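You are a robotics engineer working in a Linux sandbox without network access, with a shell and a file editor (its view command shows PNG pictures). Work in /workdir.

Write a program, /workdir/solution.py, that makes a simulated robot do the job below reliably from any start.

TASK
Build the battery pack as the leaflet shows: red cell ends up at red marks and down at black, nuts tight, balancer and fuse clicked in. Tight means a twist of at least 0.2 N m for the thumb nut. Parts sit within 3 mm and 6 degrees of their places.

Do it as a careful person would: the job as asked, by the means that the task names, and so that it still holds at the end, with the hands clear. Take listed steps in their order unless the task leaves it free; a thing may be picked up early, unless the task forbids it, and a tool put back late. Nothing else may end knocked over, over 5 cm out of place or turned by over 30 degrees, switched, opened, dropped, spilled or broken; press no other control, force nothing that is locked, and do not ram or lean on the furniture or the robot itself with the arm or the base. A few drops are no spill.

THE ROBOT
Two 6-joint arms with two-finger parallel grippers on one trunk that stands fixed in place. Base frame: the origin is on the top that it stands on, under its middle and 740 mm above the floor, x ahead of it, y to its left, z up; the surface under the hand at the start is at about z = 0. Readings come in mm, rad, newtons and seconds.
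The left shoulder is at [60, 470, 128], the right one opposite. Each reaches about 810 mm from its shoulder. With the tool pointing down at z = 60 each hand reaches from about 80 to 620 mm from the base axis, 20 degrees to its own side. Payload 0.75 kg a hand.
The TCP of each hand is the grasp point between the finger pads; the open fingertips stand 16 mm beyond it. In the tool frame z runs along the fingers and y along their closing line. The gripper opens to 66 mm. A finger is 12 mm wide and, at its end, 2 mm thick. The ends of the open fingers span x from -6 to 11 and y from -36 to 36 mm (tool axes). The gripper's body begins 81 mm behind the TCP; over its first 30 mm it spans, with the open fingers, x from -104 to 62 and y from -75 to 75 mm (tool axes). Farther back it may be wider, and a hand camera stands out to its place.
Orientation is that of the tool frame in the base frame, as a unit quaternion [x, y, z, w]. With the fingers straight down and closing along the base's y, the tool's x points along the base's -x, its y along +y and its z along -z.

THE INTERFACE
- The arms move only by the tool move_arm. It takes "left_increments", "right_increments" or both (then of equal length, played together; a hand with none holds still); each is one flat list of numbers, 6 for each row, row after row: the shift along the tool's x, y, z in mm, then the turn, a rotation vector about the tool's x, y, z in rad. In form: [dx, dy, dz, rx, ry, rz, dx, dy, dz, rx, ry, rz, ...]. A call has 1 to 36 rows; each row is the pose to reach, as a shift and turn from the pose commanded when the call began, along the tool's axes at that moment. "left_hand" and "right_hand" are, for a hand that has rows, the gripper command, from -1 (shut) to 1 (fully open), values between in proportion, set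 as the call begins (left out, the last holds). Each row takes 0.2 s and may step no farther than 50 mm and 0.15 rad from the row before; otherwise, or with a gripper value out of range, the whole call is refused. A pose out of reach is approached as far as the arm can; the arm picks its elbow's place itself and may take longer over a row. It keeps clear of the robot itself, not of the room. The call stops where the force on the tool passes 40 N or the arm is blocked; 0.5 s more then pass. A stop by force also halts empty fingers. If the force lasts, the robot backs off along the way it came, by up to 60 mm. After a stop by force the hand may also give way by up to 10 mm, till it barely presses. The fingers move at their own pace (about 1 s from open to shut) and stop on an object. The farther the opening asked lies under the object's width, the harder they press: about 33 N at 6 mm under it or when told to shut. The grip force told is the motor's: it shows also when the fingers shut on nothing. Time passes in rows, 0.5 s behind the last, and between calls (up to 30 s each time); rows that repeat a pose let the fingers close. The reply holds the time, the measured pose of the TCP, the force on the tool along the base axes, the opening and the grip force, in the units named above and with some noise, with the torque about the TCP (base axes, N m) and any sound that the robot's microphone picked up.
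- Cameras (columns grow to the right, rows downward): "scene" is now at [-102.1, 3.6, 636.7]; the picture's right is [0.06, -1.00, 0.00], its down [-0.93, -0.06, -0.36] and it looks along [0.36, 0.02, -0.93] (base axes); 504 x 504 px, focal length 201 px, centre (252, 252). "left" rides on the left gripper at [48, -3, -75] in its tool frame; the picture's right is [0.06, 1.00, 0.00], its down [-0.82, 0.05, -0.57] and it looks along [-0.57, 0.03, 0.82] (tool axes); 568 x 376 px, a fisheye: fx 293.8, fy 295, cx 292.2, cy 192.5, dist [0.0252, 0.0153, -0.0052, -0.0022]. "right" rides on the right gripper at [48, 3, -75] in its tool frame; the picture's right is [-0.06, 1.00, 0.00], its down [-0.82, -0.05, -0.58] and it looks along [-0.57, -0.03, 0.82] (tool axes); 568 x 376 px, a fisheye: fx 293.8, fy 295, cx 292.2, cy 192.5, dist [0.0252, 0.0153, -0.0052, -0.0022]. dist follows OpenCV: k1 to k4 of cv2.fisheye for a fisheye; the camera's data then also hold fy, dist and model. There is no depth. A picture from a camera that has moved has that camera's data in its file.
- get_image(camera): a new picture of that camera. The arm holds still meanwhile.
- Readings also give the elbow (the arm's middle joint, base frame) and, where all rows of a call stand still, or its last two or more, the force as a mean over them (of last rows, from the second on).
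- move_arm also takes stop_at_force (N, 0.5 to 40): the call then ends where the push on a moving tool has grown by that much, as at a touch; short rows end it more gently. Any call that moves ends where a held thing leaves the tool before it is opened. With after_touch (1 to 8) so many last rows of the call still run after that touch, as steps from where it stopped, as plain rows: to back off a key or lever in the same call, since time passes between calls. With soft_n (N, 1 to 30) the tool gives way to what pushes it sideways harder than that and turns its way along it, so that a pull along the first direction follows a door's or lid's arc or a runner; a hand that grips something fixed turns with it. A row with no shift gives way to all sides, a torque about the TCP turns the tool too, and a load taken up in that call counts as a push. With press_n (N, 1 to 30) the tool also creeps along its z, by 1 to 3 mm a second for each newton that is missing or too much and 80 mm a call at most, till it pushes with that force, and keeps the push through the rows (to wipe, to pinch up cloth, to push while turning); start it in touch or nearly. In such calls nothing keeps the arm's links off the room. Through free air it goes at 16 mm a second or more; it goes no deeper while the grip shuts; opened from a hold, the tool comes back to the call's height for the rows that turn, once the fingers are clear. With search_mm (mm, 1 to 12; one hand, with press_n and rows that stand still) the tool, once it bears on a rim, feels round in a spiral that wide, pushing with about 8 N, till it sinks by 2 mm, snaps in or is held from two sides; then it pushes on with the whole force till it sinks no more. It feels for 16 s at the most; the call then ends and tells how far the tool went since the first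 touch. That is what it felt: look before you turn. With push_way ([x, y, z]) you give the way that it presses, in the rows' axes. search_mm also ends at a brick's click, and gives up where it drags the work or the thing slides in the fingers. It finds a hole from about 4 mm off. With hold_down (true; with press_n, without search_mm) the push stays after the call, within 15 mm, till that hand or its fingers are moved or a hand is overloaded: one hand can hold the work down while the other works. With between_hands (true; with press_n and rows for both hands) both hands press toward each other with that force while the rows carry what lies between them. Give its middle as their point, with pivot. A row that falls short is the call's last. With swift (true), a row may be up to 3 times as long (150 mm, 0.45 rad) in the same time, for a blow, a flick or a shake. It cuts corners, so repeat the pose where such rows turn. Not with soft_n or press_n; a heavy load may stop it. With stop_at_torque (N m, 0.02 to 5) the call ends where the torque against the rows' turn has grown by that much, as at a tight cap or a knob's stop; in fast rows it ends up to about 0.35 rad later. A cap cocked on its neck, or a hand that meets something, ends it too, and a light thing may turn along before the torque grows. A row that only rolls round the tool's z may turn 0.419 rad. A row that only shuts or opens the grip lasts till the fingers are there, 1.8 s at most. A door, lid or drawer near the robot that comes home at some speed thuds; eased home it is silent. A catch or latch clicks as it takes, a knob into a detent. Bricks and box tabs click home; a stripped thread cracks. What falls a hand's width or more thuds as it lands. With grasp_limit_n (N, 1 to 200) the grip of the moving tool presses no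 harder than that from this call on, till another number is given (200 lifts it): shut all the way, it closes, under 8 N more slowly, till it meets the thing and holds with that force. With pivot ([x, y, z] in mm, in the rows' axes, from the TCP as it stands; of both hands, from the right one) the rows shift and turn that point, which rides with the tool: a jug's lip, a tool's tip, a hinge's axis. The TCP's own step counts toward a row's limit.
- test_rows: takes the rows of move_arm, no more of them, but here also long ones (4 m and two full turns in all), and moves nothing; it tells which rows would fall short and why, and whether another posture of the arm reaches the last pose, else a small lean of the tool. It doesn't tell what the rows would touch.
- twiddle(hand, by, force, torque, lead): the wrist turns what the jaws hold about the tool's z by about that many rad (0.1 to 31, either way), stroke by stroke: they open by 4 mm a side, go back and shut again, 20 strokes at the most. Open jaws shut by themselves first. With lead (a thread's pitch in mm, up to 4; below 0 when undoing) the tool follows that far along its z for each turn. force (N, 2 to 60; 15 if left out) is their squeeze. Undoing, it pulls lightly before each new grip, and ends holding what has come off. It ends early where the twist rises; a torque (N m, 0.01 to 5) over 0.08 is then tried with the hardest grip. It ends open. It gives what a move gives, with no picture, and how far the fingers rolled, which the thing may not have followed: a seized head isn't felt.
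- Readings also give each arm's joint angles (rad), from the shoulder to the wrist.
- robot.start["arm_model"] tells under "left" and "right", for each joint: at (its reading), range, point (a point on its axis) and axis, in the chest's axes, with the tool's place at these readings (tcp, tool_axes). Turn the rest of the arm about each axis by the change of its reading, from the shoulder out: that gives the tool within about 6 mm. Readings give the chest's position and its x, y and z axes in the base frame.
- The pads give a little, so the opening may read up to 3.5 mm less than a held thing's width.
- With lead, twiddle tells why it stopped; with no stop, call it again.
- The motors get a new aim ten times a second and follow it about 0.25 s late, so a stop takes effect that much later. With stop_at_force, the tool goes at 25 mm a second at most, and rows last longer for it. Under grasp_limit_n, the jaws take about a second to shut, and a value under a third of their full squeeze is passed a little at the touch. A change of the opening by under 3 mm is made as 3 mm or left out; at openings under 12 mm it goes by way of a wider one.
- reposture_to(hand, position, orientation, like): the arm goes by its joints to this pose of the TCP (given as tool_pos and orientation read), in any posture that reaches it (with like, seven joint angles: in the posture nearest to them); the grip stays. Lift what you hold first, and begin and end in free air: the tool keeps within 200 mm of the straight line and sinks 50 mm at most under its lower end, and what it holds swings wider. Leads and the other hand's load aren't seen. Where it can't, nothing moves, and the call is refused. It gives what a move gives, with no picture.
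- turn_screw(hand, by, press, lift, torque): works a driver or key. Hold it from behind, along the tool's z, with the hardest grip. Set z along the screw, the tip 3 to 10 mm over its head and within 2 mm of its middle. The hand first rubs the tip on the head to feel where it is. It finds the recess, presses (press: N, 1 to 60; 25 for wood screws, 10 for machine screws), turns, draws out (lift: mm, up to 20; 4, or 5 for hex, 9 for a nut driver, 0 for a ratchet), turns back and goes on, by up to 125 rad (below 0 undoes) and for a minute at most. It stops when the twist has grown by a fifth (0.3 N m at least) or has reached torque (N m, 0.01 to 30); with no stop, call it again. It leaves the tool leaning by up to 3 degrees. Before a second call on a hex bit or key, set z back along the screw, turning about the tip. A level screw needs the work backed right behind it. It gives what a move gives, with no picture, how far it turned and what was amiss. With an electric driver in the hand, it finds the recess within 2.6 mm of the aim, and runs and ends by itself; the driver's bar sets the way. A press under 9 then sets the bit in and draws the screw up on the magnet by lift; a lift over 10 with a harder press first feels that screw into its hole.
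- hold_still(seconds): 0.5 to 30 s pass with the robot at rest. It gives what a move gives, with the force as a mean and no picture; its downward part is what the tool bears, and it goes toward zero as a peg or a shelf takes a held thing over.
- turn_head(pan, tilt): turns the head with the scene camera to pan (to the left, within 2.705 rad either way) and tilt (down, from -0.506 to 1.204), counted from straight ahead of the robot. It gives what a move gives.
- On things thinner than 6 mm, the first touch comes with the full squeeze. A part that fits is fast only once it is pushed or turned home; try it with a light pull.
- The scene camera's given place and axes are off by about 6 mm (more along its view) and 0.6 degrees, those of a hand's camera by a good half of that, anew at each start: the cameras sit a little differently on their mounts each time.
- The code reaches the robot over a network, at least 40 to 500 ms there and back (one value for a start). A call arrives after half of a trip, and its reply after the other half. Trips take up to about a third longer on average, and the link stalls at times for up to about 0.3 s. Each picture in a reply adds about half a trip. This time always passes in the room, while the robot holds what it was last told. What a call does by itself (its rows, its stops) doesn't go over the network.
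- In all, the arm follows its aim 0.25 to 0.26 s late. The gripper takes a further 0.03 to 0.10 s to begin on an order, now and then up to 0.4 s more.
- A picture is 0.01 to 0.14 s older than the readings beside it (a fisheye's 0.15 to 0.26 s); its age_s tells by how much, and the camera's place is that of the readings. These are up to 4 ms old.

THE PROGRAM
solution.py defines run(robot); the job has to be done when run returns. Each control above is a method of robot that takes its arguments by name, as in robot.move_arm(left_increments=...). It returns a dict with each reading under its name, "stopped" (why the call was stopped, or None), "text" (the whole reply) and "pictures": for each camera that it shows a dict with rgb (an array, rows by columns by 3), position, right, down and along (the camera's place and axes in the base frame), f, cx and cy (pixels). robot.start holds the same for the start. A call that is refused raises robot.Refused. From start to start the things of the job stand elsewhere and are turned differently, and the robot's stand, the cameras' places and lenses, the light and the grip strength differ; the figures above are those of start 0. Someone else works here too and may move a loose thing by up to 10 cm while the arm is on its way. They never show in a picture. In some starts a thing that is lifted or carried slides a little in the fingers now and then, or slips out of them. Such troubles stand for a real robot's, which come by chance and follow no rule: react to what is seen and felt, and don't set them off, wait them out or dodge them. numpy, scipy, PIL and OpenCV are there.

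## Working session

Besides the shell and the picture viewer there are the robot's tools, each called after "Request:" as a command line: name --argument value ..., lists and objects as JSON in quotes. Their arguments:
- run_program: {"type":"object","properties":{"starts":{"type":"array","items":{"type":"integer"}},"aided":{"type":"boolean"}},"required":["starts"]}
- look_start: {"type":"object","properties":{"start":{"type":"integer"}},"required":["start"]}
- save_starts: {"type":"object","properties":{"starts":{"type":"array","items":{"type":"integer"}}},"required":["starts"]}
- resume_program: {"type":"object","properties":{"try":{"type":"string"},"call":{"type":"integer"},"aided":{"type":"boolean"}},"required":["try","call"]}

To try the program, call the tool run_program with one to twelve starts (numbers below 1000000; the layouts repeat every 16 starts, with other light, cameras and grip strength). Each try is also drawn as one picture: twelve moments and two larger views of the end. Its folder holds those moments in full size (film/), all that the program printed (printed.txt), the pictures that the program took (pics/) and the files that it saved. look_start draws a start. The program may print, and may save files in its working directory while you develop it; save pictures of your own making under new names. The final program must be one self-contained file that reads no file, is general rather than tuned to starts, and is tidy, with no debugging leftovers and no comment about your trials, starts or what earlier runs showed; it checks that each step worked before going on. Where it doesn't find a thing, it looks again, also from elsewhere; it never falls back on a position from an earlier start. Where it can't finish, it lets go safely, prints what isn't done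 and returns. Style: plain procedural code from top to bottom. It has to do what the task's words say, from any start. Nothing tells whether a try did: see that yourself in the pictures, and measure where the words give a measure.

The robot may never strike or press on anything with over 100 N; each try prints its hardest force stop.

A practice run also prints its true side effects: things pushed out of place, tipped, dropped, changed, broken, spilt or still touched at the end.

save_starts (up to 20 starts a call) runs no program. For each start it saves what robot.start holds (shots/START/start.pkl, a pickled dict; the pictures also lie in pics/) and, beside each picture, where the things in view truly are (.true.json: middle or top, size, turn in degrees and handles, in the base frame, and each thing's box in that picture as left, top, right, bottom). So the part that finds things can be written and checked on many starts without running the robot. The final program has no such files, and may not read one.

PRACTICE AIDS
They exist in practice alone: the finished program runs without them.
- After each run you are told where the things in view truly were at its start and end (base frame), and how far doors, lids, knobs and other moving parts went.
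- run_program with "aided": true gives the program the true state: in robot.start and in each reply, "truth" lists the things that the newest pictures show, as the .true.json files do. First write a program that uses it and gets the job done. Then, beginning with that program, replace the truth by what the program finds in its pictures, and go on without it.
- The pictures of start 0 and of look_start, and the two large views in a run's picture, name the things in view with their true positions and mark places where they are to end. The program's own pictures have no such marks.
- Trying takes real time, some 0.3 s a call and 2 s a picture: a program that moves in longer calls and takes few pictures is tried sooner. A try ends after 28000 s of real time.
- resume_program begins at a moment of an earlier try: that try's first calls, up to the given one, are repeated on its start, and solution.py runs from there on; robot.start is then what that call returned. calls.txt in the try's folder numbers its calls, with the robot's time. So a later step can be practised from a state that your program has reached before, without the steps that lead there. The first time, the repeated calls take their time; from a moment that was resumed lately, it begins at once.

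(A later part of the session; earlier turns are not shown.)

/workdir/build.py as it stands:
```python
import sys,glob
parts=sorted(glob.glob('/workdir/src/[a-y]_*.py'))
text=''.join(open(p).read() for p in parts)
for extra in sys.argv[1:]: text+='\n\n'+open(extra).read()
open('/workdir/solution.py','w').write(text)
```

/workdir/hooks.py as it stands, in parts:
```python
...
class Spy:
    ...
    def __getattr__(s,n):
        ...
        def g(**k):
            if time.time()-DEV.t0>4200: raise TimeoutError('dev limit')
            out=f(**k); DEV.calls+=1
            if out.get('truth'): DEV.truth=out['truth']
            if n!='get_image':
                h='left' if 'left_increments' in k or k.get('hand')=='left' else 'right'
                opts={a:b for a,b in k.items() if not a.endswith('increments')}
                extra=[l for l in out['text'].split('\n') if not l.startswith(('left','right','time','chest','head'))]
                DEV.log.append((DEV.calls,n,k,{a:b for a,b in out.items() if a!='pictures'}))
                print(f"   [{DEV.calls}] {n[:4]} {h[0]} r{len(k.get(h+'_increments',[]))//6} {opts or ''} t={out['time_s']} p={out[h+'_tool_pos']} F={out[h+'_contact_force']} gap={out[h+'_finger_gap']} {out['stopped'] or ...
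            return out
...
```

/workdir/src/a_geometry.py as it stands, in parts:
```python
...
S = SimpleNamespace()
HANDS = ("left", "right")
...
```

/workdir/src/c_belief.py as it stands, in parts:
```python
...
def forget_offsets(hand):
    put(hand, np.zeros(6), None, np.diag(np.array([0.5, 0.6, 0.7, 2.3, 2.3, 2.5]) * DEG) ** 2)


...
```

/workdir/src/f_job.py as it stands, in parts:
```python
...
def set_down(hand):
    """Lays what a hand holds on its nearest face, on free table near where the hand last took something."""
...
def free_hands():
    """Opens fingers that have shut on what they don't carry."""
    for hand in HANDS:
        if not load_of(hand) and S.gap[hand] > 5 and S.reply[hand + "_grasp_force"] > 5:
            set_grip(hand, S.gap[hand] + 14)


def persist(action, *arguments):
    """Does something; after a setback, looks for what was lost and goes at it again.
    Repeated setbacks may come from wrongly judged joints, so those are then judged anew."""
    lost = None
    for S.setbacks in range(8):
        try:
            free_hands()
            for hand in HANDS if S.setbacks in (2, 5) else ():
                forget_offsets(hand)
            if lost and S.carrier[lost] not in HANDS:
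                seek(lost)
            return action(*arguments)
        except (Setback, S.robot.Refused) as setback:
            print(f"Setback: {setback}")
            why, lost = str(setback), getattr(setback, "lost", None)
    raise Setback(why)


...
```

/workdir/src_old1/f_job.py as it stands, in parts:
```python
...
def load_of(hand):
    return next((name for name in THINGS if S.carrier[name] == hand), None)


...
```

```bash
cd /workdir; cat src/b_parts.py src/d_motion.py
```

```text
# ---------------------------------------------------------------- the parts (origin: middle of the underside)

TABLE, WOOD, PLATE, SOCKET = (115, 135, 145), (230, 220, 180), (95, 95, 97), (74, 74, 74)
WHITE, INK, BLACK, DARK = (218, 218, 210), (235, 235, 225), (55, 55, 55), (25, 22, 20)
RED, TEAL, CAP, COPPER = (220, 55, 50), (60, 175, 165), (190, 190, 185), (175, 100, 55)
STEEL, THREAD, BRASS, TAB = (135, 140, 140), (300, 300, 295), (195, 155, 45), (235, 180, 130)
ORANGE, YELLOW, GREEN, PURPLE = (225, 120, 50), (235, 195, 50), (55, 145, 70), (120, 65, 160)
METALS = (CAP, STEEL, THREAD, TAB)

ROW, SOCKET_ROW = 22.3, -35.7
HOLES, PEGS, STUDS = (75, 45, 15, -15, -45, -75), (60, 0, -60), (108, -108)
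TRAY_HOLES = [(x, y) for x in (-28, 28) for y in (-52, 0, 52)]
HOLDERS = {"balancer": (42, 75), "fuse": (42, 12)}
OVER, SIDE = pose(turn=(np.pi, 0, 0)), pose(turn=(0, np.pi / 2, 0))


def slab(width, length, z, colour, at=(0, 0), **more):
    return box(around(at[0], width), around(at[1], length), z, colour, **more)


def base_solids():
    face = ROW - 16
    solids = [slab(110.3, 260.3, (-1, 8), PLATE, (0.3, 0)),
              slab(32.2, 190, (9, 33), WHITE, (ROW, 0), holes=[(ROW, y, 11.3) for y in HOLES], bevel=2.6)]
    for i, y in enumerate(HOLES):
        colour = BLACK if i % 2 else RED
        solids += [rod(ROW, y, 5.85, (13, 13.2), COPPER), slab(18, 18, (8.9, 9), colour, (-4.65, y)),
                   box((face - 0.2, face), around(y, 18), around(22, 18), colour)]
        for across, along in ((3.4, 11.7), (11.7, 3.4))[:2 - i % 2]:
            solids += [slab(across, along, (9, 9.1), INK, (-4.65, y)),
                       box((face - 0.3, face), around(y, along), around(22, across), INK)]
    for y, length, slot in ((55, 47.8, (4.6, 30.6)), (-55, 32.8, (3.6, 20.5))):
        solids += [slab(17.9, length, (9, 23), SOCKET, (SOCKET_ROW, y)), slab(*slot, (23, 23.1), DARK, (SOCKET_ROW, y))]
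    for y, colour in zip(STUDS, (RED, BLACK)):
        solids += [rod(SOCKET_ROW, y, 5.9, (9, 20.5), colour), rod(ROW, y, 6.45, (9, 69.5), STEEL),
                   rod(ROW, y, 6.45, (69.5, 69.6), WHITE), rod(ROW, y, 2.9, (69.6, 101), STEEL),
                   rod(ROW, y, 2.9, (101, 114.5), THREAD)]
    return solids


STUD_HOLES = [(0, y, 3.45) for y in STUDS]
FORMS = {kind: shape(solids) for kind, solids in {
    "base": base_solids(),
    "leaflet": [box((0, 302), (-213, 213), (-2, 0), INK), box((13, 72), (-198, -48), (0, 0.1), BLACK),
                box((44, 63), (-192, -54), (0, 0.2), YELLOW)],
    "cell tray": [slab(100, 160, (0, 24), WOOD, holes=[(x, y, 12) for x, y in TRAY_HOLES])],
    "parts tray": [slab(149.5, 219.5, (0, 8), WOOD), slab(17.5, 44, (8, 22), WOOD, HOLDERS["balancer"]),
                   slab(17.5, 29, (8, 22), WOOD, HOLDERS["fuse"])],
    "cell": [rod(0, 0, 10.33, (0.7, 57.9), TEAL), rod(0, 0, 10.37, (57.9, 68.5), RED),
             rod(0, 0, 4, (68.5, 70.1), CAP), rod(0, 0, 8.4, (-0.31, -0.3), CAP)],
    "frame": [slab(32.3, 240.4, (0, 10), WHITE, holes=STUD_HOLES + [(0, y, 11.4) for y in HOLES])]
    + [slab(8, 3.7, (10, 23.5), WHITE, (0, y)) for y in PEGS],
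    "link": [slab(15.9, 43.5, (0.3, 2.3), TAB), slab(15.8, 23.6, (2.3, 14), ORANGE), slab(8.6, 4.8, (14, 14.1), DARK)],
    "bar": [slab(32, 240, (0, 10), YELLOW, holes=STUD_HOLES)],
    "nut": [rod(0, 0, 12.55, (4, 14), BRASS), rod(0, 0, 6, (0, 4), BRASS), rod(0, 0, 3.2, (14, 14.1), DARK)],
    "balancer": [slab(13.6, 43.4, (12, 39), GREEN), slab(4, 30, (0, 12), CAP)],
    "fuse": [slab(11.6, 28.4, (12, 31), PURPLE), slab(3, 20, (0, 12), CAP)],
}.items()}

CELLS, LINKS, NUTS = ([f"{kind} {i + 1}" for i in range(count)] for kind, count in (("cell", 6), ("link", 3), ("nut", 2)))
LONG_PARTS = ("frame", "bar")
THINGS = ["base", "leaflet", "cell tray", "parts tray", "frame", "bar", "balancer", "fuse"] + CELLS + LINKS + NUTS

# The outline of a finger as its hand's camera sees it: x, y outward from the pad, z (tool axes).
FINGER = np.array([[12.2, 13.5, -9], [7.2, 2.4, 16.3], [7.2, 0.2, 16.3], [-2.7, 0.2, 16.4], [-27.3, 7.1, -51]])
TIP = np.array([2.2, 0, 16.3])


def hand_boxes(gap):
    """The gripper as boxes in the tool frame."""
    boxes = [((-23, -78, -125), (23, 78, -80)), ((-42, -42, -240), (42, 42, -92)),
             ((-105, -30, -145), (-42, 30, -98)), ((23, -24, -105), (66, 24, -68))]
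    depths = (0, 3, 7, 12, 20, 30, 45, 60, 97)
    for near, far in zip(depths, depths[1:]):
        inner, outer = gap / 2 + 0.1 * near, gap / 2 + min(2.4 + 0.44 * far, 28)
        boxes += [((-min(2.7 + 0.365 * far, 28), y0, TIP[2] - far), (min(7.2 + 0.28 * far, 29), y1, TIP[2] - near))
                  for y0, y1 in ((inner, outer), (-outer, -inner))]
    return np.array(boxes, float)


def kind_of(name):
    return name.rstrip(" 123456")


def form_of(name):
    return FORMS[kind_of(name)]


# ---------------------------------------------------------------- the arms

JOINTS = [0, 1, 3, 4, 5, 6]
DEAD_BAND = np.array([5, 11, 7, 3, 2, 5]) / 1000


def arm_from(model, chest):
    tool = pose(model["tcp"])
    tool[:3, :3] = Rotation.from_matrix(np.transpose(model["tool_axes"])).as_matrix()
    return SimpleNamespace(at=np.array(model["at"])[JOINTS], limits=np.array(model["range"])[JOINTS].T,
                           points=apply(chest, model["point"])[JOINTS], tool=chest @ tool,
                           axes=unit(np.array(model["axis"])[JOINTS] @ chest[:3, :3].T))


def forward(hand, joints):
    """The tool's pose at these joint angles, and its Jacobian."""
    arm, T, axes, points = S.arm[hand], np.eye(4), [], []
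    for axis, point, angle in zip(arm.axes, arm.points, joints - arm.at):
        axes.append(T[:3, :3] @ axis)
        points.append(apply(T, point))
        turn = pose(turn=axis * angle)
        T = T @ shifted(turn, point - apply(turn, point))
    T = T @ arm.tool
    return T, np.c_[np.cross(axes, T[:3, 3] - points), axes].T


def backward(hand, goal, joints):
    """Joint angles, from those given, that bring the tool to a pose."""
    scale = np.array([1, 1, 1, 200, 200, 200])
    for _ in range(40):
        T, J = forward(hand, joints)
        error, J = apart(T, goal) * scale, J * scale[:, None]
        if abs(error).max() < 0.01:
            break
        step = np.linalg.solve(J.T @ J + 9 * np.eye(6), J.T @ error)
        joints = np.clip(joints + step * min(1, 0.4 / abs(step).max()), *S.arm[hand].limits)
    return joints


def note(reply):
    """Keeps the readings of a reply."""
    S.reply = reply
    S.heard += str(reply.get("heard", ""))
    for hand in HANDS:
        T = pose(reply[hand + "_tool_pos"], Rotation.from_quat(reply[hand + "_orientation"]).as_rotvec())
        S.gap[hand] = reply[hand + "_finger_gap"]
        S.joints[hand] = backward(hand, T, np.array(reply[hand + "_joint angles"])[JOINTS])
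    return reply["stopped"]


def true_pose(hand, joints):
    return forward(hand, joints + S.pose[hand])[0]


def joints_for(hand, goal, near):
    """Joint angles at which the hand truly has a pose."""
    return backward(hand, goal, near + S.pose[hand]) - S.pose[hand]


def load_of(hand):
    return next((name for name in THINGS if S.carrier[name] == hand), None)


def check_loads():
    for hand in HANDS:
        name = load_of(hand)
        if name and (S.gap[hand] < 5 or f"({hand} hand): the held thing left" in (S.reply["stopped"] or "")):
            carry(name, None)
            raise Setback(f"the {name} slipped out", name)


def retrust(hand, trust):
    """Friction keeps a joint a dead band behind its last aim, so the readings tell what is commanded;
    trust is their weight against the aim that was sent."""
    S.aim[hand] = S.aim[hand] + trust * (S.joints[hand] + DEAD_BAND * S.slack[hand] - S.aim[hand])


def send(hand, aims, trust, **options):
    """One call whose rows are these joint aims."""
    start = inverse(forward(hand, S.aim[hand])[0])
    rows = [apart(np.eye(4), start @ forward(hand, aim)[0]) for aim in aims]
    stopped = note(S.robot.move_arm(**{hand + "_increments": np.round(rows, 5).ravel().tolist()}, **options))
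    S.aim[hand] = aims[-1]
    retrust(hand, 1 if stopped else trust)
    check_loads()
    if stopped and "stop_at_torque" not in options:
        raise Setback(stopped)
    return stopped


def play(hand, path, touching=False, **options):
    """Moves through joint angles, one set a row, leading each joint by its dead band."""
    joints, slack, aims, slacks = S.joints[hand], S.slack[hand], [S.aim[hand]], [S.slack[hand]]
    for following in path + path[-1:]:
        moves = abs(following - joints) > 0.0015
        joints, slack = np.where(moves, following, joints), np.where(moves, np.sign(following - joints), slack)
        last, aim = aims[-1], joints + DEAD_BAND * slack
        step = apart(forward(hand, last)[0], forward(hand, aim)[0])
        count = int(max(np.linalg.norm(step[:3]) / 44, np.linalg.norm(step[3:]) / 0.13, abs(aim - last).max() / 0.25)) + 1
        aims += [last + (aim - last) * (i + 1) / count for i in range(count)]
        slacks += [slack] * count
    trust = 0.0 if touching else 1.0 if np.ptp(aims, axis=0).max() > 0.1 else 0.4
    for i in range(1, len(aims), 36):
        S.slack[hand] = slacks[i:i + 36][-1]
        send(hand, aims[i:i + 36], trust, **options)


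def line(hand, joints, goal, pace=35):
    """Joint angles along a straight line from those given to a pose, so many mm apart."""
    start, path = true_pose(hand, joints), [joints]
    step = apart(start, goal)
    count = int(max(np.linalg.norm(step[:3]) / pace, np.linalg.norm(step[3:]) / 0.1)) + 1
    for i in range(count):
        path.append(joints_for(hand, between(start, goal, (i + 1) / count), path[-1]))
    return path[1:]


def go(hand, goal, pace=35, **options):
    play(hand, line(hand, S.joints[hand], goal, pace), **options)


def reach(hand, goal, pace=6, within=2.0):
    """Goes to a pose, and makes up for what the soft joints leave over."""
    for _ in range(3):
        if np.linalg.norm(apart(place(hand), goal) * (1, 1, 1, 50, 50, 50)) > within:
            go(hand, goal, pace)


def roll(hand, angle, pace=0.4, **options):
    """Rolls the wrist to an angle and moves no other joint."""
    count = int(abs(angle - S.aim[hand][5]) / pace) + 1
    return send(hand, np.linspace(S.aim[hand], np.r_[S.aim[hand][:5], angle], count + 1)[1:], 0, **options)


def feel_down(hand, force):
    """Feels round with what the hand holds till it sinks, and pushes it on with a force. Tells whether it sank."""
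    stopped = note(S.robot.move_arm(**{hand + "_increments": [0.0] * 12}, press_n=force, search_mm=4,
                                    push_way=(-UP @ place(hand)[:3, :3]).tolist()))
    S.aim[hand], S.slack[hand] = S.joints[hand], np.zeros(6)
    check_loads()
    return bool(stopped)


def swing(hand, start, end):
    """Joint angles from one set to another, with the tool kept on a straight line that bends round the mast."""
    a, b = (forward(hand, joints)[0][:3, 3] for joints in (start, end))
    least = min(200, np.hypot(*a[:2]), np.hypot(*b[:2]))
    count = int(max(np.linalg.norm(b - a) / 32, abs(end - start)[[0, 3, 4, 5]].sum() / 0.12, abs(end - start).max() / 0.1)) + 1
    path = []
    for share in np.arange(1, count + 1) / count:
        joints = start + share * (end - start)
        T, point = forward(hand, joints)[0], a + share * (b - a)
        T[:3, 3] = np.r_[point[:2] * max(1, least / np.hypot(*point[:2])), point[2]]
        path.append(backward(hand, T, joints))
    return path


def set_grip(hand, gap, **options):
    """Opens or shuts the fingers to a gap in mm."""
    return note(S.robot.move_arm(**{hand + "_increments": [0.0] * 12}, **opening(hand, gap), **options))


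def opening(hand, gap):
    return {hand + "_hand": min(gap / 33 - 1, 1)}


def downward(point, yaw, lean=0.0):
    """The hand pointing down, its camera toward -x at yaw 0, leaning so that the fingers point away from the camera."""
    return flat(*point, yaw) @ pose(turn=(0, np.pi - lean, 0))


def bearing(hand, point):
    way = point - S.arm[hand].points[0]
    return np.arctan2(way[1], way[0])


def wrist_at(T):
    return apply(T, (0, 0, -200))


def stretch(hand, T):
    return np.linalg.norm(wrist_at(T) - S.arm[hand].points[1])


def arm_angles(hand, wrist):
    """The arm's heading, the upper arm's dip and the elbow's bend that bring the wrist to a point."""
    shoulder, elbow, _, own_wrist = S.arm[hand].points[1:5]
    upper, fore, way = (np.linalg.norm(b - a) for a, b in ((shoulder, elbow), (elbow, own_wrist), (shoulder, wrist)))
    lift, bend = np.arccos(np.clip([(upper ** 2 + way ** 2 - fore ** 2) / (2 * upper * way),
                                    (way ** 2 - upper ** 2 - fore ** 2) / (2 * upper * fore)], -1, 1))
    return np.array([bearing(hand, wrist), -lift - np.arcsin((wrist - shoulder)[2] / way), bend])


def posture(hand, goal):
    """Joint angles for a pose, with the elbow up and the wrist bent the way it is for a downward tool."""
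    arm, joints = S.arm[hand], np.zeros(6)
    change = arm_angles(hand, wrist_at(goal)) - arm_angles(hand, arm.points[4])
    joints[:3] = arm.at[:3] + change * (arm.axes[0, 2], 1, 1)
    T, J = forward(hand, joints)
    z, axes = goal[:3, 2] @ T[:3, :3], J[3:, 3:].T @ T[:3, :3]
    joints[3:5] = np.arctan2(z[1], z[0]) * axes[0, 2], np.arctan2(np.hypot(z[0], z[1]), z[2])
    joints[5] = turn_of(inverse(forward(hand, joints)[0]) @ goal)[2] * axes[2, 2]
    return joints
```

```bash
cd /workdir; cat src/c_belief.py
```

```text
# ---------------------------------------------------------------- where everything is, and how surely
# One Kalman filter holds the pose of each camera and thing on what carries it, and for each hand
# how far its joints truly are from their readings.

NODES = list(HANDS) + ["left camera", "right camera", "scene camera"] + THINGS
NOWHERE = pose((0, 0, -5000))


def block(name):
    return slice(6 * NODES.index(name), 6 * NODES.index(name) + 6)


def doubt(side, height, tilt, yaw):
    """A covariance from deviations in mm and degrees."""
    return np.diag(np.array([side, side, height, tilt * DEG, tilt * DEG, yaw * DEG]) ** 2)


def place(name):
    if name is None:
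        return np.eye(4)
    if name in HANDS:
        return true_pose(name, S.joints[name])
    return place(S.carrier[name]) @ S.pose[name]


def relative(viewer, name):
    return inverse(place(viewer)) @ place(name)


def known():
    return [name for name in THINGS if place(name)[2, 3] > NOWHERE[2, 3] / 2]


def family(name):
    """A thing and all that it carries."""
    return [name] + [member for child in THINGS if S.carrier[child] == name for member in family(child)]


def put(name, T, carrier, spread):
    """Begins anew with a thing at a pose on its carrier."""
    S.pose[name], S.carrier[name] = T, carrier
    S.cov[block(name)] = S.cov[:, block(name)] = 0
    loosen(name, spread)


def loosen(name, spread):
    S.cov[block(name), block(name)] += spread


def lever(name, T):
    """How a pose that rides with the named thing moves, along its own axes, with a step of the whole state."""
    A = np.zeros((6, len(S.cov)))
    while name:
        axes = T[:3, :3].T @ place(S.carrier[name])[:3, :3]
        arm = (T[:3, 3] - place(name)[:3, 3]) @ T[:3, :3]
        A[:, block(name)] = np.block([[axes, np.cross(axes.T, arm).T], [np.zeros((3, 3)), axes]])
        if name in HANDS:
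            A[:, block(name)] = A[:, block(name)] @ forward(name, S.joints[name])[1]
        name = S.carrier[name]
    return A


def link(viewer, name):
    return lever(name, place(name)) - lever(viewer, place(name))


def carry(name, carrier):
    """Lets a thing ride on another carrier from now on."""
    T, change = relative(carrier, name), np.eye(len(S.cov))
    change[block(name)] = np.kron(np.eye(2), T[:3, :3]) @ link(carrier, name)
    S.pose[name], S.carrier[name], S.cov = T, carrier, change @ S.cov @ change.T


def gain_of(viewer, name):
    A = link(viewer, name)
    spread = A @ S.cov @ A.T + 1e-12 * np.eye(6)
    return S.cov @ A.T @ inverse(spread), spread


def follow(viewer, name, gain, goal):
    """Moves the state by the likeliest way till the thing stands at that pose to the viewer."""
    for _ in range(3):
        step = gain @ apart(np.eye(4), inverse(relative(viewer, name)) @ goal)
        S.pose = {node: (np.add if node in HANDS else moved)(T, step[block(node)]) for node, T in S.pose.items()}


def sharpen(gain, spread, information):
    S.cov = S.cov - gain @ (spread - inverse(inverse(spread) + information)) @ gain.T
    S.cov = (S.cov + S.cov.T) / 2


def forget_offsets(hand):
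    put(hand, np.zeros(6), None, np.diag(np.array([0.5, 0.6, 0.7, 2.3, 2.3, 2.5]) * DEG) ** 2)


def drift(hand):
    """The joints' offsets change as the arm moves."""
    size = min(0.0003 + 0.012 * np.linalg.norm(S.joints[hand] - S.judged[hand]), 0.025)
    loosen(hand, np.diag(size * np.array([0.35, 0.35, 0.45, 1, 1, 1])) ** 2)
    S.judged[hand] = S.joints[hand]


# ---------------------------------------------------------------- seeing

def camera_pose(picture):
    T = pose(picture["position"])
    T[:3, :3] = Rotation.from_matrix(np.transpose([picture["right"], picture["down"], picture["along"]])).as_matrix()
    return T


def tints(rgb):
    """Brightness and two damped differences of colour."""
    mixed = np.float32(rgb) @ np.float32([[1 / 6, 1, 0.5], [1 / 6, -1, 0.5], [1 / 6, 0, -1]])
    mixed[..., 1:] = 90 * np.tanh(mixed[..., 1:] / 90)
    return mixed


def finger_outline(side, gap):
    return (FINGER + (0, gap / 2, 0)) * (1, side, 1)


def make_view(source, picture):
    view = {key: picture[key] for key in ("f", "fy", "cx", "cy", "dist") if key in picture}
    rgb = np.float32(picture["rgb"])
    view.update(camera=source + " camera", image=cv2.GaussianBlur(rgb, (0, 0), 0.6),
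                tints=tints(cv2.GaussianBlur(rgb, (0, 0), 1.2)))
    hidden = np.ones(rgb.shape[:2], np.uint8)
    hidden[1:-1, 1:-1] = 0
    if source in HANDS:
        for side in (1, -1):
            corners = finger_outline(side, S.gap[source])
            corners[0] += 0.6 * (corners[0] - corners[1])
            corners[4] += 0.3 * (corners[4] - corners[3])
            pixels = to_pixels(view, apply(inverse(S.pose[view["camera"]]), corners))
            cv2.fillPoly(hidden, [np.int32(np.r_[pixels, [[side * 2000, 2000], [side * 2000, pixels[0, 1]]]])], 1)
    for hand in HANDS:
        drift(hand)
    view["free"] = 1 - cv2.dilate(hidden, np.ones((5, 5), np.uint8))
    return view


def take_view(source):
    return make_view(source, S.robot.get_image(camera=source)["pictures"][source])


def scenery(names):
    return [(form_of(name), place(name)) for name in names]


def patch(view, name, shown, count=300):
    """Points on and round a thing (in its own frame), and the tints that the camera should see there."""
    form, eye = form_of(name), place(view["camera"])[:3, 3]
    margin = np.clip(0.2 * min((form["high"] - form["low"])[:2]), 4, 10)
    edges = np.vstack([apply(T, member["edges"][:, :3]) for member, T in scenery(family(name))])
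    points = S.random.choice(edges, count) + S.random.normal(0, margin, (count, 3))
    rays, reach = unit(points - eye), np.linalg.norm(points - eye, axis=1)
    depth, colour = cast(scenery(shown), eye, rays)
    points = eye + rays * np.where(abs(depth - reach) < 30, depth, reach)[:, None]
    return apply(inverse(place(name)), points), tints(colour[:, 0])


def likeness(view, points, expected):
    """For each set of points (camera frame), how well the picture's tints there go with the expected ones."""
    pixels = to_pixels(view, np.float32(points))
    weight = np.float32(pick_up(view["free"], pixels))[..., None]
    total = weight.sum(1, keepdims=True) + 1e-6
    seen = pick_up(view["tints"], pixels)
    seen, expected = ((t - (t * weight).sum(1, keepdims=True) / total) * weight for t in (seen, expected))
    a, b, both = ((t * u).sum((1, 2)) for t, u in ((seen, seen), (expected, expected), (seen, expected)))
    return both / np.sqrt((a + 0.15 * b) * b + 1) * np.minimum(1, total[:, 0, 0] / 60)


def rough_step(expected, spread, rate):
    """The step from an expected pose, within its spread, that a rating of poses likes best."""
    middle, width, root = np.zeros(6), 1.3 * np.eye(6), np.linalg.cholesky(spread)
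    for count in (1500, 400, 300, 300):
        draws = middle + S.random.normal(size=(count, 6)) @ width.T
        steps = draws @ root.T
        turns = expected[:3, :3] @ Rotation.from_rotvec(steps[:, 3:]).as_matrix()
        score = rate(turns, apply(expected, steps[:, :3])) - 0.004 * (draws ** 2).sum(1)
        best = draws[np.argsort(-score)[:20]]
        middle = best[0]
        width = np.linalg.cholesky(0.6 * (best - middle).T @ (best - middle) / len(best) + 1e-5 * np.eye(6))
    return root @ middle


def matching_step(view, name, spread):
    points, colours = patch(view, name, known())
    return rough_step(relative(view["camera"], name), spread, lambda turns, shifts: likeness(
        view, points @ turns.transpose(0, 2, 1) + shifts[:, None], colours))


def fine_step(view, expected, spread, step, span, edges, colour_steps):
    """Draws edge points to the picture's edges: the better step, its information, how many points count
    and the share of them that fit."""
    pixels, normals, slopes = edge_pixels(view, expected @ pose(step[:3], step[3:]), edges)
    off, clear = nearest_edges(view, pixels, normals, colour_steps, span)
    H = np.einsum("ni,nij->nj", normals, slopes)
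    off = off + H @ step
    for _ in range(5):
        weight = clear / (1 + ((off - H @ step) / (0.2 + span / 4)) ** 2) ** 2 * 4 / (1 + len(off) / 150)
        information = (H.T * weight) @ H
        step = np.linalg.solve(information + inverse(spread), (H.T * weight) @ off)
    found, due = (clear > 0.4) & (abs(off - H @ step) < 1), np.linalg.norm(colour_steps[:, -1], axis=1) > 30
    count = max(10, (found | due).sum())
    return SimpleNamespace(step=step, information=information, count=count, share=found.sum() / count)


def fit(view, name, search=True):
    """The best fit of a thing to a picture, as a step from its expected pose; None if it can't be in sight."""
    camera, form, before = view["camera"], form_of(name), S.pose
    expected, starts, fits = relative(camera, name), [np.zeros(6)], []
    gain, spread = gain_of(camera, name)
    pixels, _, slopes = edge_pixels(view, expected, form["edges"][::7])
    slopes = slopes[is_free(view, pixels)]
    if len(slopes) < 4:
        return None
    blur = np.sqrt(np.einsum("nai,ij,naj->n", slopes, spread, slopes).mean())
    if search and blur > 2.5:
        starts.append(matching_step(view, name, spread))
    for step in starts:
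        for spans in ((6, 4, 3), (3, 2, 2)) if blur > 1.2 else ((3, 2, 2),):
            follow(camera, name, gain, expected @ pose(step[:3], step[3:]))
            edges, colour_steps = visible_edges(view, place(camera), form, place(name), scenery(known()))
            if len(edges) < 15:
                break
            for span in spans:
                match = fine_step(view, expected, spread, step, span, edges, colour_steps)
                step = match.step
        else:
            fits.append(match)
    S.pose = before
    return max(fits, key=lambda match: match.share - 0.004 * match.step @ inverse(spread) @ match.step, default=None)


def see(view, name, search=True, least=0.5):
    """Takes in where a picture shows a thing, and tells whether it does show it.
    A loose thing that is far from where it was expected has been moved."""
    camera, match = view["camera"], fit(view, name, search)
    if not match or match.share < least:
        return False
    if S.carrier[name] not in HANDS + ("base",) and match.step @ inverse(gain_of(camera, name)[1]) @ match.step > 16:
        loosen(name, doubt(20, 0, 0, 8))
    take_in(camera, name, match)
    return True


def take_in(camera, name, match):
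    gain, spread = gain_of(camera, name)
    follow(camera, name, gain, relative(camera, name) @ pose(match.step[:3], match.step[3:]))
    sharpen(gain, spread, match.information)


def sight(view, name, least=0.5):
    """Sees a thing where it is expected, or else where a nudge may have left it."""
    cov = S.cov.copy()
    if see(view, name, least=least):
        return True
    loosen(name, doubt(5, 0.5, 0.3, 3))
    if see(view, name, least=least + 0.1):
        return True
    S.cov = cov
    return False


def fit_fingers(hand, view):
    """The fit of a hand's fingers to a picture from its own camera."""
    camera = hand + " camera"
    edges = np.vstack([line_points(*finger_outline(side, S.gap[hand])[[i, i + 1]]) * (1, 1, 1, side, side, side)
                       for side in (1, -1) for i in (0, 2, 3)])
    expected, spread = relative(camera, hand), gain_of(camera, hand)[1]
    normals = edge_pixels(view, expected, edges)[1]

    def dark_inside(turns, shifts):
        pixels = to_pixels(view, edges[:, :3] @ turns.transpose(0, 2, 1) + shifts[:, None])
        inner, outer = (pick_up(view["image"], pixels + k * normals).mean(2) + 40 for k in (-3, 3))
        return np.clip(np.log(outer / inner), -0.5, 0.5).mean(1) * 2

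    step = rough_step(expected, spread, dark_inside)
    for span in (6, 4, 3, 2, 2):
        match = fine_step(view, expected, spread, step, span, edges, np.full((len(edges), 1, 3), 120.0))
        step = match.step
    return match


def grid(middle, half_x, half_y, spacing):
    x, y = np.meshgrid(np.arange(-half_x, half_x + 1, spacing), np.arange(-half_y, half_y + 1, spacing))
    return apply(middle, np.c_[x.ravel(), y.ravel(), np.zeros(x.size)])


def covers(name, points, margin=0.0):
    """Which points lie over or under a thing's outline."""
    form, own = form_of(name), apply(inverse(place(name)), points)
    return ((own > form["low"] - margin) & (own < form["high"] + margin))[..., :2].all(-1)


def proof(view, name, least):
    """How strongly a picture speaks for a thing at its pose: by the edge points that fit beyond chance.
    It doesn't if too small a share fits, or if it lacks the tints that the thing adds to what lies behind it."""
    eye, match = place(view["camera"])[:3, 3], fit(view, name, search=False)
    if not match or match.share < least:
        return 0
    points, colours = patch(view, name, known())
    rays = unit(apply(place(name), points) - eye)
    behind = tints(cast(scenery([other for other in known() if other not in family(name)]), eye, rays)[1][:, 0])
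    behind -= behind.mean(0)
    added = colours - behind * (colours * behind).sum() / ((behind ** 2).sum() + 1)
    if likeness(view, apply(relative(view["camera"], name), points)[None], added)[0] < 0.25:
        return 0
    return (match.share - 0.4) * match.count


def find(view, name, rests, spots, carrier=None, least=0.5, beat=0.0):
    """Looks for a thing in each of some resting poses at each of some spots that nothing else is known to take up.
    Returns the proof for the best of them, or 0 if none beats the proof given."""
    poses, old_carrier, cov = dict(S.pose), S.carrier[name], S.cov.copy()
    to_camera, to_carrier = inverse(place(view["camera"])), inverse(place(carrier))
    others = [other for other in known() if other not in family(name) + [carrier] and S.carrier[other] not in HANDS]
    for other in others:
        spots = spots[~covers(other, spots) | (spots[:, 2] > middle_of(other)[2])]
    spots = spots[is_free(view, to_pixels(view, apply(to_camera, spots)))]
    scores = np.zeros((len(rests), len(spots)))
    tiles = np.unique(np.round(spots[:, :2] / (0.5 * place(view["camera"])[2, 3])) @ (1, 1000), return_inverse=True)[1]
    for tile in np.unique(tiles):
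        for i, rest in enumerate(rests):
            put(name, to_carrier @ shifted(rest, spots[tiles == tile].mean(0)), carrier, 0)
            points, colours = patch(view, name, family(name) + [carrier] * bool(carrier), 200)
            scores[i, tiles == tile] = likeness(view, apply(to_camera, apply(rest, points) + spots[tiles == tile, None]), colours)
    best, spread = (beat, None), doubt(40, 0.5, 0.2, 30)
    for _ in range(5):
        if scores.max(initial=0) < 0.15:
            break
        i, k = np.unravel_index(scores.argmax(), scores.shape)
        alike = [np.linalg.norm(turn_of(inverse(rest) @ rests[i])) < 0.4 for rest in rests]
        scores[np.ix_(alike, np.linalg.norm(spots - spots[k], axis=1) < 22)] = 0
        put(name, to_carrier @ shifted(rests[i], spots[k]), carrier, spread)
        axes, slack = np.kron(np.eye(2), rests[i][:3, :3]), 2 + max(form_of(name)["high"] - form_of(name)["low"]) / 12
        step = matching_step(view, name, axes.T @ doubt(slack, 0.1, 0.1, 6) @ axes)
        T = S.pose[name] = S.pose[name] @ pose(step[:3], step[3:])
        if not any(covers(other, middle_of(name)) for other in others if kind_of(other) == kind_of(name)):
            best = max(best, (proof(view, name, least), T), key=lambda pair: pair[0])
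        S.pose = dict(poses)
    if best[1] is None:
        S.pose, S.carrier[name], S.cov = poses, old_carrier, cov
        return 0
    put(name, best[1], carrier, spread)
    see(view, name, search=False, least=0)
    return best[0]


def middle_of(name):
    return apply(place(name), (form_of(name)["low"] + form_of(name)["high"]) / 2)


def begin(robot):
    """Sets up the state from the first readings."""
    S.robot, S.random = robot, np.random.default_rng(0)
    S.pose, S.carrier, S.cov = {}, {}, np.zeros((6 * len(NODES), 6 * len(NODES)))
    S.gap, S.joints, S.arm, S.slack, S.taken = {}, {}, {}, {}, {}
    S.heard, S.setbacks, S.built, S.touched, S.pushed = "", 0, {}, set(), set()
    S.haunts, S.friction = {name: {} for name in THINGS}, {hand: [] for hand in HANDS}
    chest = pose(robot.start["chest position"])
    chest[:3, :3] = np.transpose(robot.start["chest axes"])
    for hand in HANDS:
        S.arm[hand], S.slack[hand] = arm_from(robot.start["arm_model"][hand], chest), np.zeros(6)
        mount = inverse(S.arm[hand].tool) @ camera_pose(robot.start["pictures"][hand])
        S.taken[hand] = downward(aside(hand), 0)
        forget_offsets(hand)
        put(hand + " camera", mount, hand, doubt(4.5, 4.5, 0.35, 0.35))
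    note(robot.start)
    S.judged, S.aim = dict(S.joints), dict(S.joints)
    for name in THINGS:
        put(name, NOWHERE, None, 0)
    put("scene camera", camera_pose(robot.start["pictures"]["scene"]), None, doubt(5, 7, 0.5, 0.5))
```

```bash
cd /workdir; export OMP_NUM_THREADS=1; python3 t31.py 030 2>&1 | tail -40; cat mq.sh; cat mr.sh; sed -n 1,200p mock.py
```

```text
41 567 b(1,4) z23 t3 F14 | 16N dz-2 none (1,2) z19 t10 
41 586 b(1,1) z22 t2 F15 | 16N dz-5 none (0,-1) z16 t5  | 23N dz-5 sank (1,1) z14 t1 SNAP
41 607 f(1,1) z18 t2 F14 | 16N dz-3 none (1,-0) z16 t3  | 23N dz-2 sank (1,-0) z14 t2 SNAP
43 561 b(0,1) z19 t1 F13 | 16N dz-5 sank (0,1) z14 t1 SNAP
43 580 f(-1,1) z23 t3 F17 | 16N dz-8 sank (-1,-1) z14 t5  | 23N dz-2 sank (-1,0) z14 t1 SNAP
44 561 b(1,1) z24 t1 F13 | 16N dz-6 sank (-0,0) z18 t1  | 23N dz-3 sank (-0,-1) z14 t3 SNAP
44 581 f(1,3) z24 t2 F22 | 16N dz-10 sank (-0,-1) z14 t4 SNAP
45 627 b(0,-0) z22 t0 F10 | 16N dz-9 sank (-1,-0) z14 t1 SNAP
45 648 f(-0,-0) z22 t1 F12 | 16N dz-8 sank (-1,-0) z14 t1 SNAP
46 544 b(1,1) z23 t1 F9 | 16N dz-9 sank (1,0) z14 t0 SNAP
46 565 f(0,1) z19 t0 F13 | 16N dz-3 none (-0,-0) z16 t1  | 23N dz-2 sank (0,1) z14 t1 SNAP
47 553 b(0,1) z23 t1 F13 | 16N dz-6 sank (0,0) z18 t2  | 23N dz-4 sank (-1,0) z14 t2 SNAP
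47 576 f(2,2) z25 t1 F19 | 16N dz-5 none (-1,0) z20 t2  | 23N dz-7 sank (-1,0) z14 t2 SNAP
48 514 b(1,2) z24 t2 F11 | 16N dz-7 sank (-0,-2) z16 t4  | 23N dz-4 sank (-1,0) z14 t2 SNAP
48 537 f(0,3) z24 t1 F17 | 16N dz-11 sank (0,-1) z14 t2 SNAP
49 597 b(0,1) z18 t1 F12 | 16N dz-5 sank (0,1) z14 t1 SNAP
49 620 f(-2,4) z25 t1 F14 | 16N dz-10 sank (0,1) z14 t2 SNAP
50 581 b(0,4) z24 t1 F10 | 16N dz-7 sank (-0,0) z17 t3  | 23N dz-4 sank (-0,1) z14 t2 SNAP
50 607 f(2,4) z25 t1 F16 | 16N dz-11 sank (-1,0) z14 t3 SNAP
51 680 b(-1,2) z24 t0 F6 | 16N dz-6 sank (1,1) z18 t1  | 23N dz-6 sank (-0,1) z14 t1 SNAP
51 703 f(2,2) z25 t0 F14 | 16N dz-7 sank (-0,-0) z18 t1  | 23N dz-4 sank (-0,1) z14 t2 SNAPexport OMP_NUM_THREADS=1
( timeout 500 python3 -u mock.py 5 14 shift:balancer:2:29:100 shift:fuse:2:-29:100 > /tmp/q1.txt 2>&1 ) & (LAST=7 timeout 250 python3 -u mock.py 9 6 shift:frame:0:60:100 > /tmp/q3.txt 2>&1; LAST=7 timeout 250 python3 -u mock.py 4 6 shift:frame:0:-29:100 > /tmp/q4.txt 2>&1; ); wait
for i in "$@"; do echo "#$i"; grep -aE '^(---|Setback|Stopped|Traceback|EVENT|SET|The|Not|[A-Za-z]*Error|real)|IN FINGERS' /tmp/q$i.txt | cut -c1-200; done
"""kinematic stand-in for the robot: python3 mock.py layout [first_step] [event ...]"""
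import sys,os,pickle,copy,time,types,numpy as np,cv2
os.chdir('/workdir')
import t3 as W
from scipy.spatial.transform import Rotation
k=int(sys.argv[1]); first=int(sys.argv[2]); EVENTS=sys.argv[3:]
W.setup(k); WS=W.S; rng=np.random.default_rng(k)
for h in W.HANDS: WS.pose[h]=rng.normal(size=6)*np.array([.3,.4,.5,1.5,1.5,1.5])*W.DEG
for n in W.CELLS: W.carry(n,'cell tray')
for n in W.LINKS+W.NUTS+['balancer','fuse']: W.carry(n,'parts tray')
class Refused(Exception): pass
class Robot:
    Refused=Refused
    def __init__(s):
        s.s0=pickle.load(open(f'shots/{k}/start.pkl','rb')); s.aim=dict(WS.joints); s.t=0; s.held={}; s.rays={}; s.tq={h:0 for h in W.HANDS}; s.z={}
        s.start=dict(s.s0); s.start['pictures']={c:s.render(c) for c in('scene','left','right')}
    def render(s,c):
        p=dict(s.s0['pictures'][c]); T=W.place(c+' camera'); H,Wd=p['rgb'].shape[:2]
        if c not in s.rays: s.rays[c]=W.to_rays(p,np.stack(np.meshgrid(np.arange(Wd),np.arange(H)),-1).reshape(-1,2))
        col=W.cast(W.scenery(W.known()),T[:3,3],s.rays[c]@T[:3,:3].T)[1][:,0].reshape(H,Wd,3)
        im=np.ascontiguousarray(np.clip(col,0,255).astype(np.uint8))
        if c!='scene':
            for side in(1,-1):
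                px=W.to_pixels(p,W.apply(W.inverse(WS.pose[c+' camera']),(lambda o:np.vstack([np.linspace(a,b,12) for a,b in zip(o,o[1:])]))(W.finger_outline(side,WS.gap[c]))))
                cv2.fillPoly(im,[np.int32(np.r_[px,[[side*2000,2000],[side*2000,px[0,1]]]]*16)],(35,35,35),cv2.LINE_AA,4)
        p['rgb']=cv2.GaussianBlur(im,(0,0),.7); return p
    def reply(s,stopped=None,**more):
        r=dict(stopped=stopped,time_s=round(s.t,1),text='',**more)
        for h in W.HANDS:
            T=W.forward(h,WS.joints[h])[0]; j=np.zeros(7); j[W.JOINTS]=WS.joints[h]
            r.update({h+'_tool_pos':T[:3,3].round(1).tolist(),h+'_orientation':Rotation.from_matrix(T[:3,:3]).as_quat().tolist(),h+'_finger_gap':round(WS.gap[h],1),h+'_joint angles':j.tolist(),
               h+'_contact_force':[0,0,0],h+'_wrist_torque':[0,0,s.tq[h]],h+'_grasp_force':30.*(h in s.held)})
        return r
    def get_image(s,camera): s.t+=1; return dict(pictures={camera:s.render(camera)},stopped=None,text="")
    def release(s,h):
        n=s.held.pop(h,None)
        if n and WS.carrier[n]==h:
            if n in s.held.values(): return W.carry(n,W.other(h))
            W.carry(n,'base')
            for kind,seat in W.STEPS:
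                if kind==W.kind_of(n) and np.linalg.norm((WS.pose[n]-seat)[:3,3])<5: WS.pose[n][:3,3]=seat[:3,3]
    def grip(s,h,gap):
        if gap>WS.gap[h]+1: s.release(h); WS.gap[h]=gap; return
        if h in s.held: return
        T=W.place(h); best=None
        for n in W.THINGS[4:]:
            ds=[min(W.cast([(W.form_of(n),W.place(n))],W.apply(T,(x,-sg*WS.gap[h]/2,z)),sg*T[None,:3,1])[0][0] for x in(-2,0,2,6) for z in(7,9,10.5,12,13.5,15.5)) for sg in(1,-1)]
            if sum(ds)<WS.gap[h]-gap: best=n,ds
        if not best: WS.gap[h]=gap; return
        n,ds=best; WS.gap[h]-=sum(ds)+.8; s.held[h]=n
        if n not in s.z: W.carry(n,h); WS.pose[n][1,3]-=(ds[0]-ds[1])/2
    def move_arm(s,**kw):
        h='left' if 'left_increments' in kw else 'right'; rows=np.array(kw[h+'_increments']).reshape(-1,6); more={}; stopped=None
        if len(rows)>36: raise Refused('rows')
        if h+'_hand' in kw: s.grip(h,(kw[h+'_hand']+1)*33)
        T0=W.forward(h,s.aim[h])[0]; last=np.eye(4); n=s.held.get(h); s.tq[h]=.12; tw=0
        for r in rows:
            M=W.pose(r[:3],r[3:]); d=W.apart(np.eye(4),W.inverse(last)@M); last=M
            if np.linalg.norm(d[:3])>50 or np.linalg.norm(d[3:])>(.419 if np.linalg.norm(d[3:5])<.01 else .15): raise Refused(f'step {d}')
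            s.aim[h]=W.backward(h,T0@M,s.aim[h]); s.t+=.2
            WS.joints[h]=np.clip(WS.joints[h],s.aim[h]-W.DEAD_BAND,s.aim[h]+W.DEAD_BAND)
            if n in W.NUTS and n not in s.z and abs(d[5])>.2 and np.linalg.norm(d[:3])<1: s.z[n]=115; WS.joints[h]=WS.joints[h].copy(); W.put(n,W.flat(W.ROW,108*np.sign(W.relative('base',n)[1,3]),115),'base',0)
            if n in s.z:
                s.z[n]-=d[5]/6.283; WS.pose[n][2,3]=s.z[n]; tw=max(0,(108.8-s.z[n])*1.6); s.tq[h]=.12+tw
                if tw>kw.get('stop_at_torque',9): stopped='torque'; break
            if 'press_n' in kw and n in W.HOLDERS and np.linalg.norm(W.relative('base',n)[:3,3]-(W.SOCKET_ROW,55 if n=='balancer' else -55,14))<4: more['heard']='snap'; stopped='sank'
            for e in list(EVENTS):
                what,name,*a=e.split(':'); name=name.replace('_',' ')
                if what=='drop' and n and W.kind_of(n)==name and W.place(n)[2,3]>50:
                    EVENTS.remove(e); s.held.pop(h); WS.gap[h]=0; rest=sum([W.falls_of(n,A) for A in (np.eye(4),W.OVER,W.SIDE)],[]); rest=rest[int(a[3])%len(rest)]
                    W.put(n,W.shifted(rest,np.r_[W.place(n)[:2,3]+(float(a[0]),float(a[1])),float(a[2])]),None,0); print('EVENT',e,W.place(n)[:3,3]); n=None
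                    stopped=f'stopped in row 1 ({h} hand): the held thing left the tool'; s.aim[h]=WS.joints[h]
                if what=='shift' and n and W.kind_of(n)==name and WS.carrier[n]==h and W.place(n)[2,3]>float(a[2]):
                    EVENTS.remove(e); WS.pose[n]=W.pose(W.PAD,(0,float(a[1])*W.DEG,0))@W.pose(np.array([0,0,float(a[0])])-W.PAD)@WS.pose[n]; print('EVENT',e)
                if what=='move' and s.t>float(a[3]) and W.place(h)[2,3]>150 and np.linalg.norm((W.place(h)[:3,3]-W.place(name)[:3,3])[:2])<200:
                    EVENTS.remove(e); W.carry(name,None); WS.pose[name]=W.shifted(WS.pose[name],(float(a[0]),float(a[1]),float(a[2]))); print('EVENT',e)
            if stopped: break
        s.t+=.8; return s.reply(stopped,**more)
steps=[]
for kind,seat in W.STEPS[:first]:
    if seat is not None:
        n=W.next_part(kind,seat); seat=W.flat(*seat[:2,3],109) if kind=='nut' else seat; W.put(n,seat,'base',0); WS.built[n]=seat; steps.append((n,seat))
robot=Robot()
for n,_ in steps:
    if n in W.NUTS: robot.z[n]=109.3
import glob
G={'__name__':'sol'}
exec(compile(''.join(open(p).read() for p in sorted(glob.glob('src/[a-y]_*.py')))+open('hooks.py').read()+open('dev1.py').read(),'mocksol','exec'),G)
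os.makedirs(f'/tmp/mock{os.getpid()}',exist_ok=True); os.chdir(f'/tmp/mock{os.getpid()}')
if first:
    def survey():
        for n in W.known(): G['put'](n,WS.pose[n].copy(),WS.carrier[n],G['doubt'](1,.5,.3,.3))
        G['S'].built=dict(steps)
    G['survey']=survey
G['STEPS']=G['STEPS'][first:int(os.environ.get('LAST',99))]
G['run'](robot)
print({n:W.relative('base',n)[:3,3].round(0).tolist() for n in W.THINGS[4:]})
```

```bash
cd /workdir; export OMP_NUM_THREADS=1; python3 - <<'E'
p='src/f_job.py'; s=open(p).read()
old=s[s.index('def persist('):s.index('            if lost and S.carrier[lost] not in HANDS:')]
new='''def persist(action, *arguments):
    """Does something; after a setback, looks for what was lost and goes at it again.
    Repeated setbacks may come from wrongly judged joints or from a poor grip, so those are given up in turn."""
    lost = None
    for S.setbacks in range(8):
        try:
            free_hands()
            for hand in HANDS:
                if S.setbacks in (2, 5):
                    forget_offsets(hand)
                elif S.setbacks in (3, 6) and load_of(hand):
                    lost = load_of(hand)
                    set_down(hand)
'''
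s=s.replace(old,new); open(p,'w').write(s)
E
sed -i 's/DEV.t0>4200/DEV.t0>5400/' hooks.py
( timeout 280 python3 -u mock.py 5 15 shift:fuse:2:-29:100 > /tmp/q1.txt 2>&1 ) & ( timeout 280 python3 -u mock.py 3 0 > /tmp/q2.txt 2>&1 ); wait; bash mr.sh 1 2; python3 build.py hooks.py dev1.py
```

```text
#1
--- 0 fuse
EVENT shift:fuse:2:-29:100
Setback: the fuse doesn't go in
Setback: the fuse isn't seen in the other hand
Setback: the fuse isn't seen in the other hand
SET DOWN right fuse
Setback: no grip gets the fuse to its place
Setback: no grip gets the fuse to its place
Setback: no grip gets the fuse to its place
#2
--- 0 cell
--- 1 cell
--- 2 cell
--- 3 cell
--- 4 cell
--- 5 cell
--- 6 frame
--- 7 link
```

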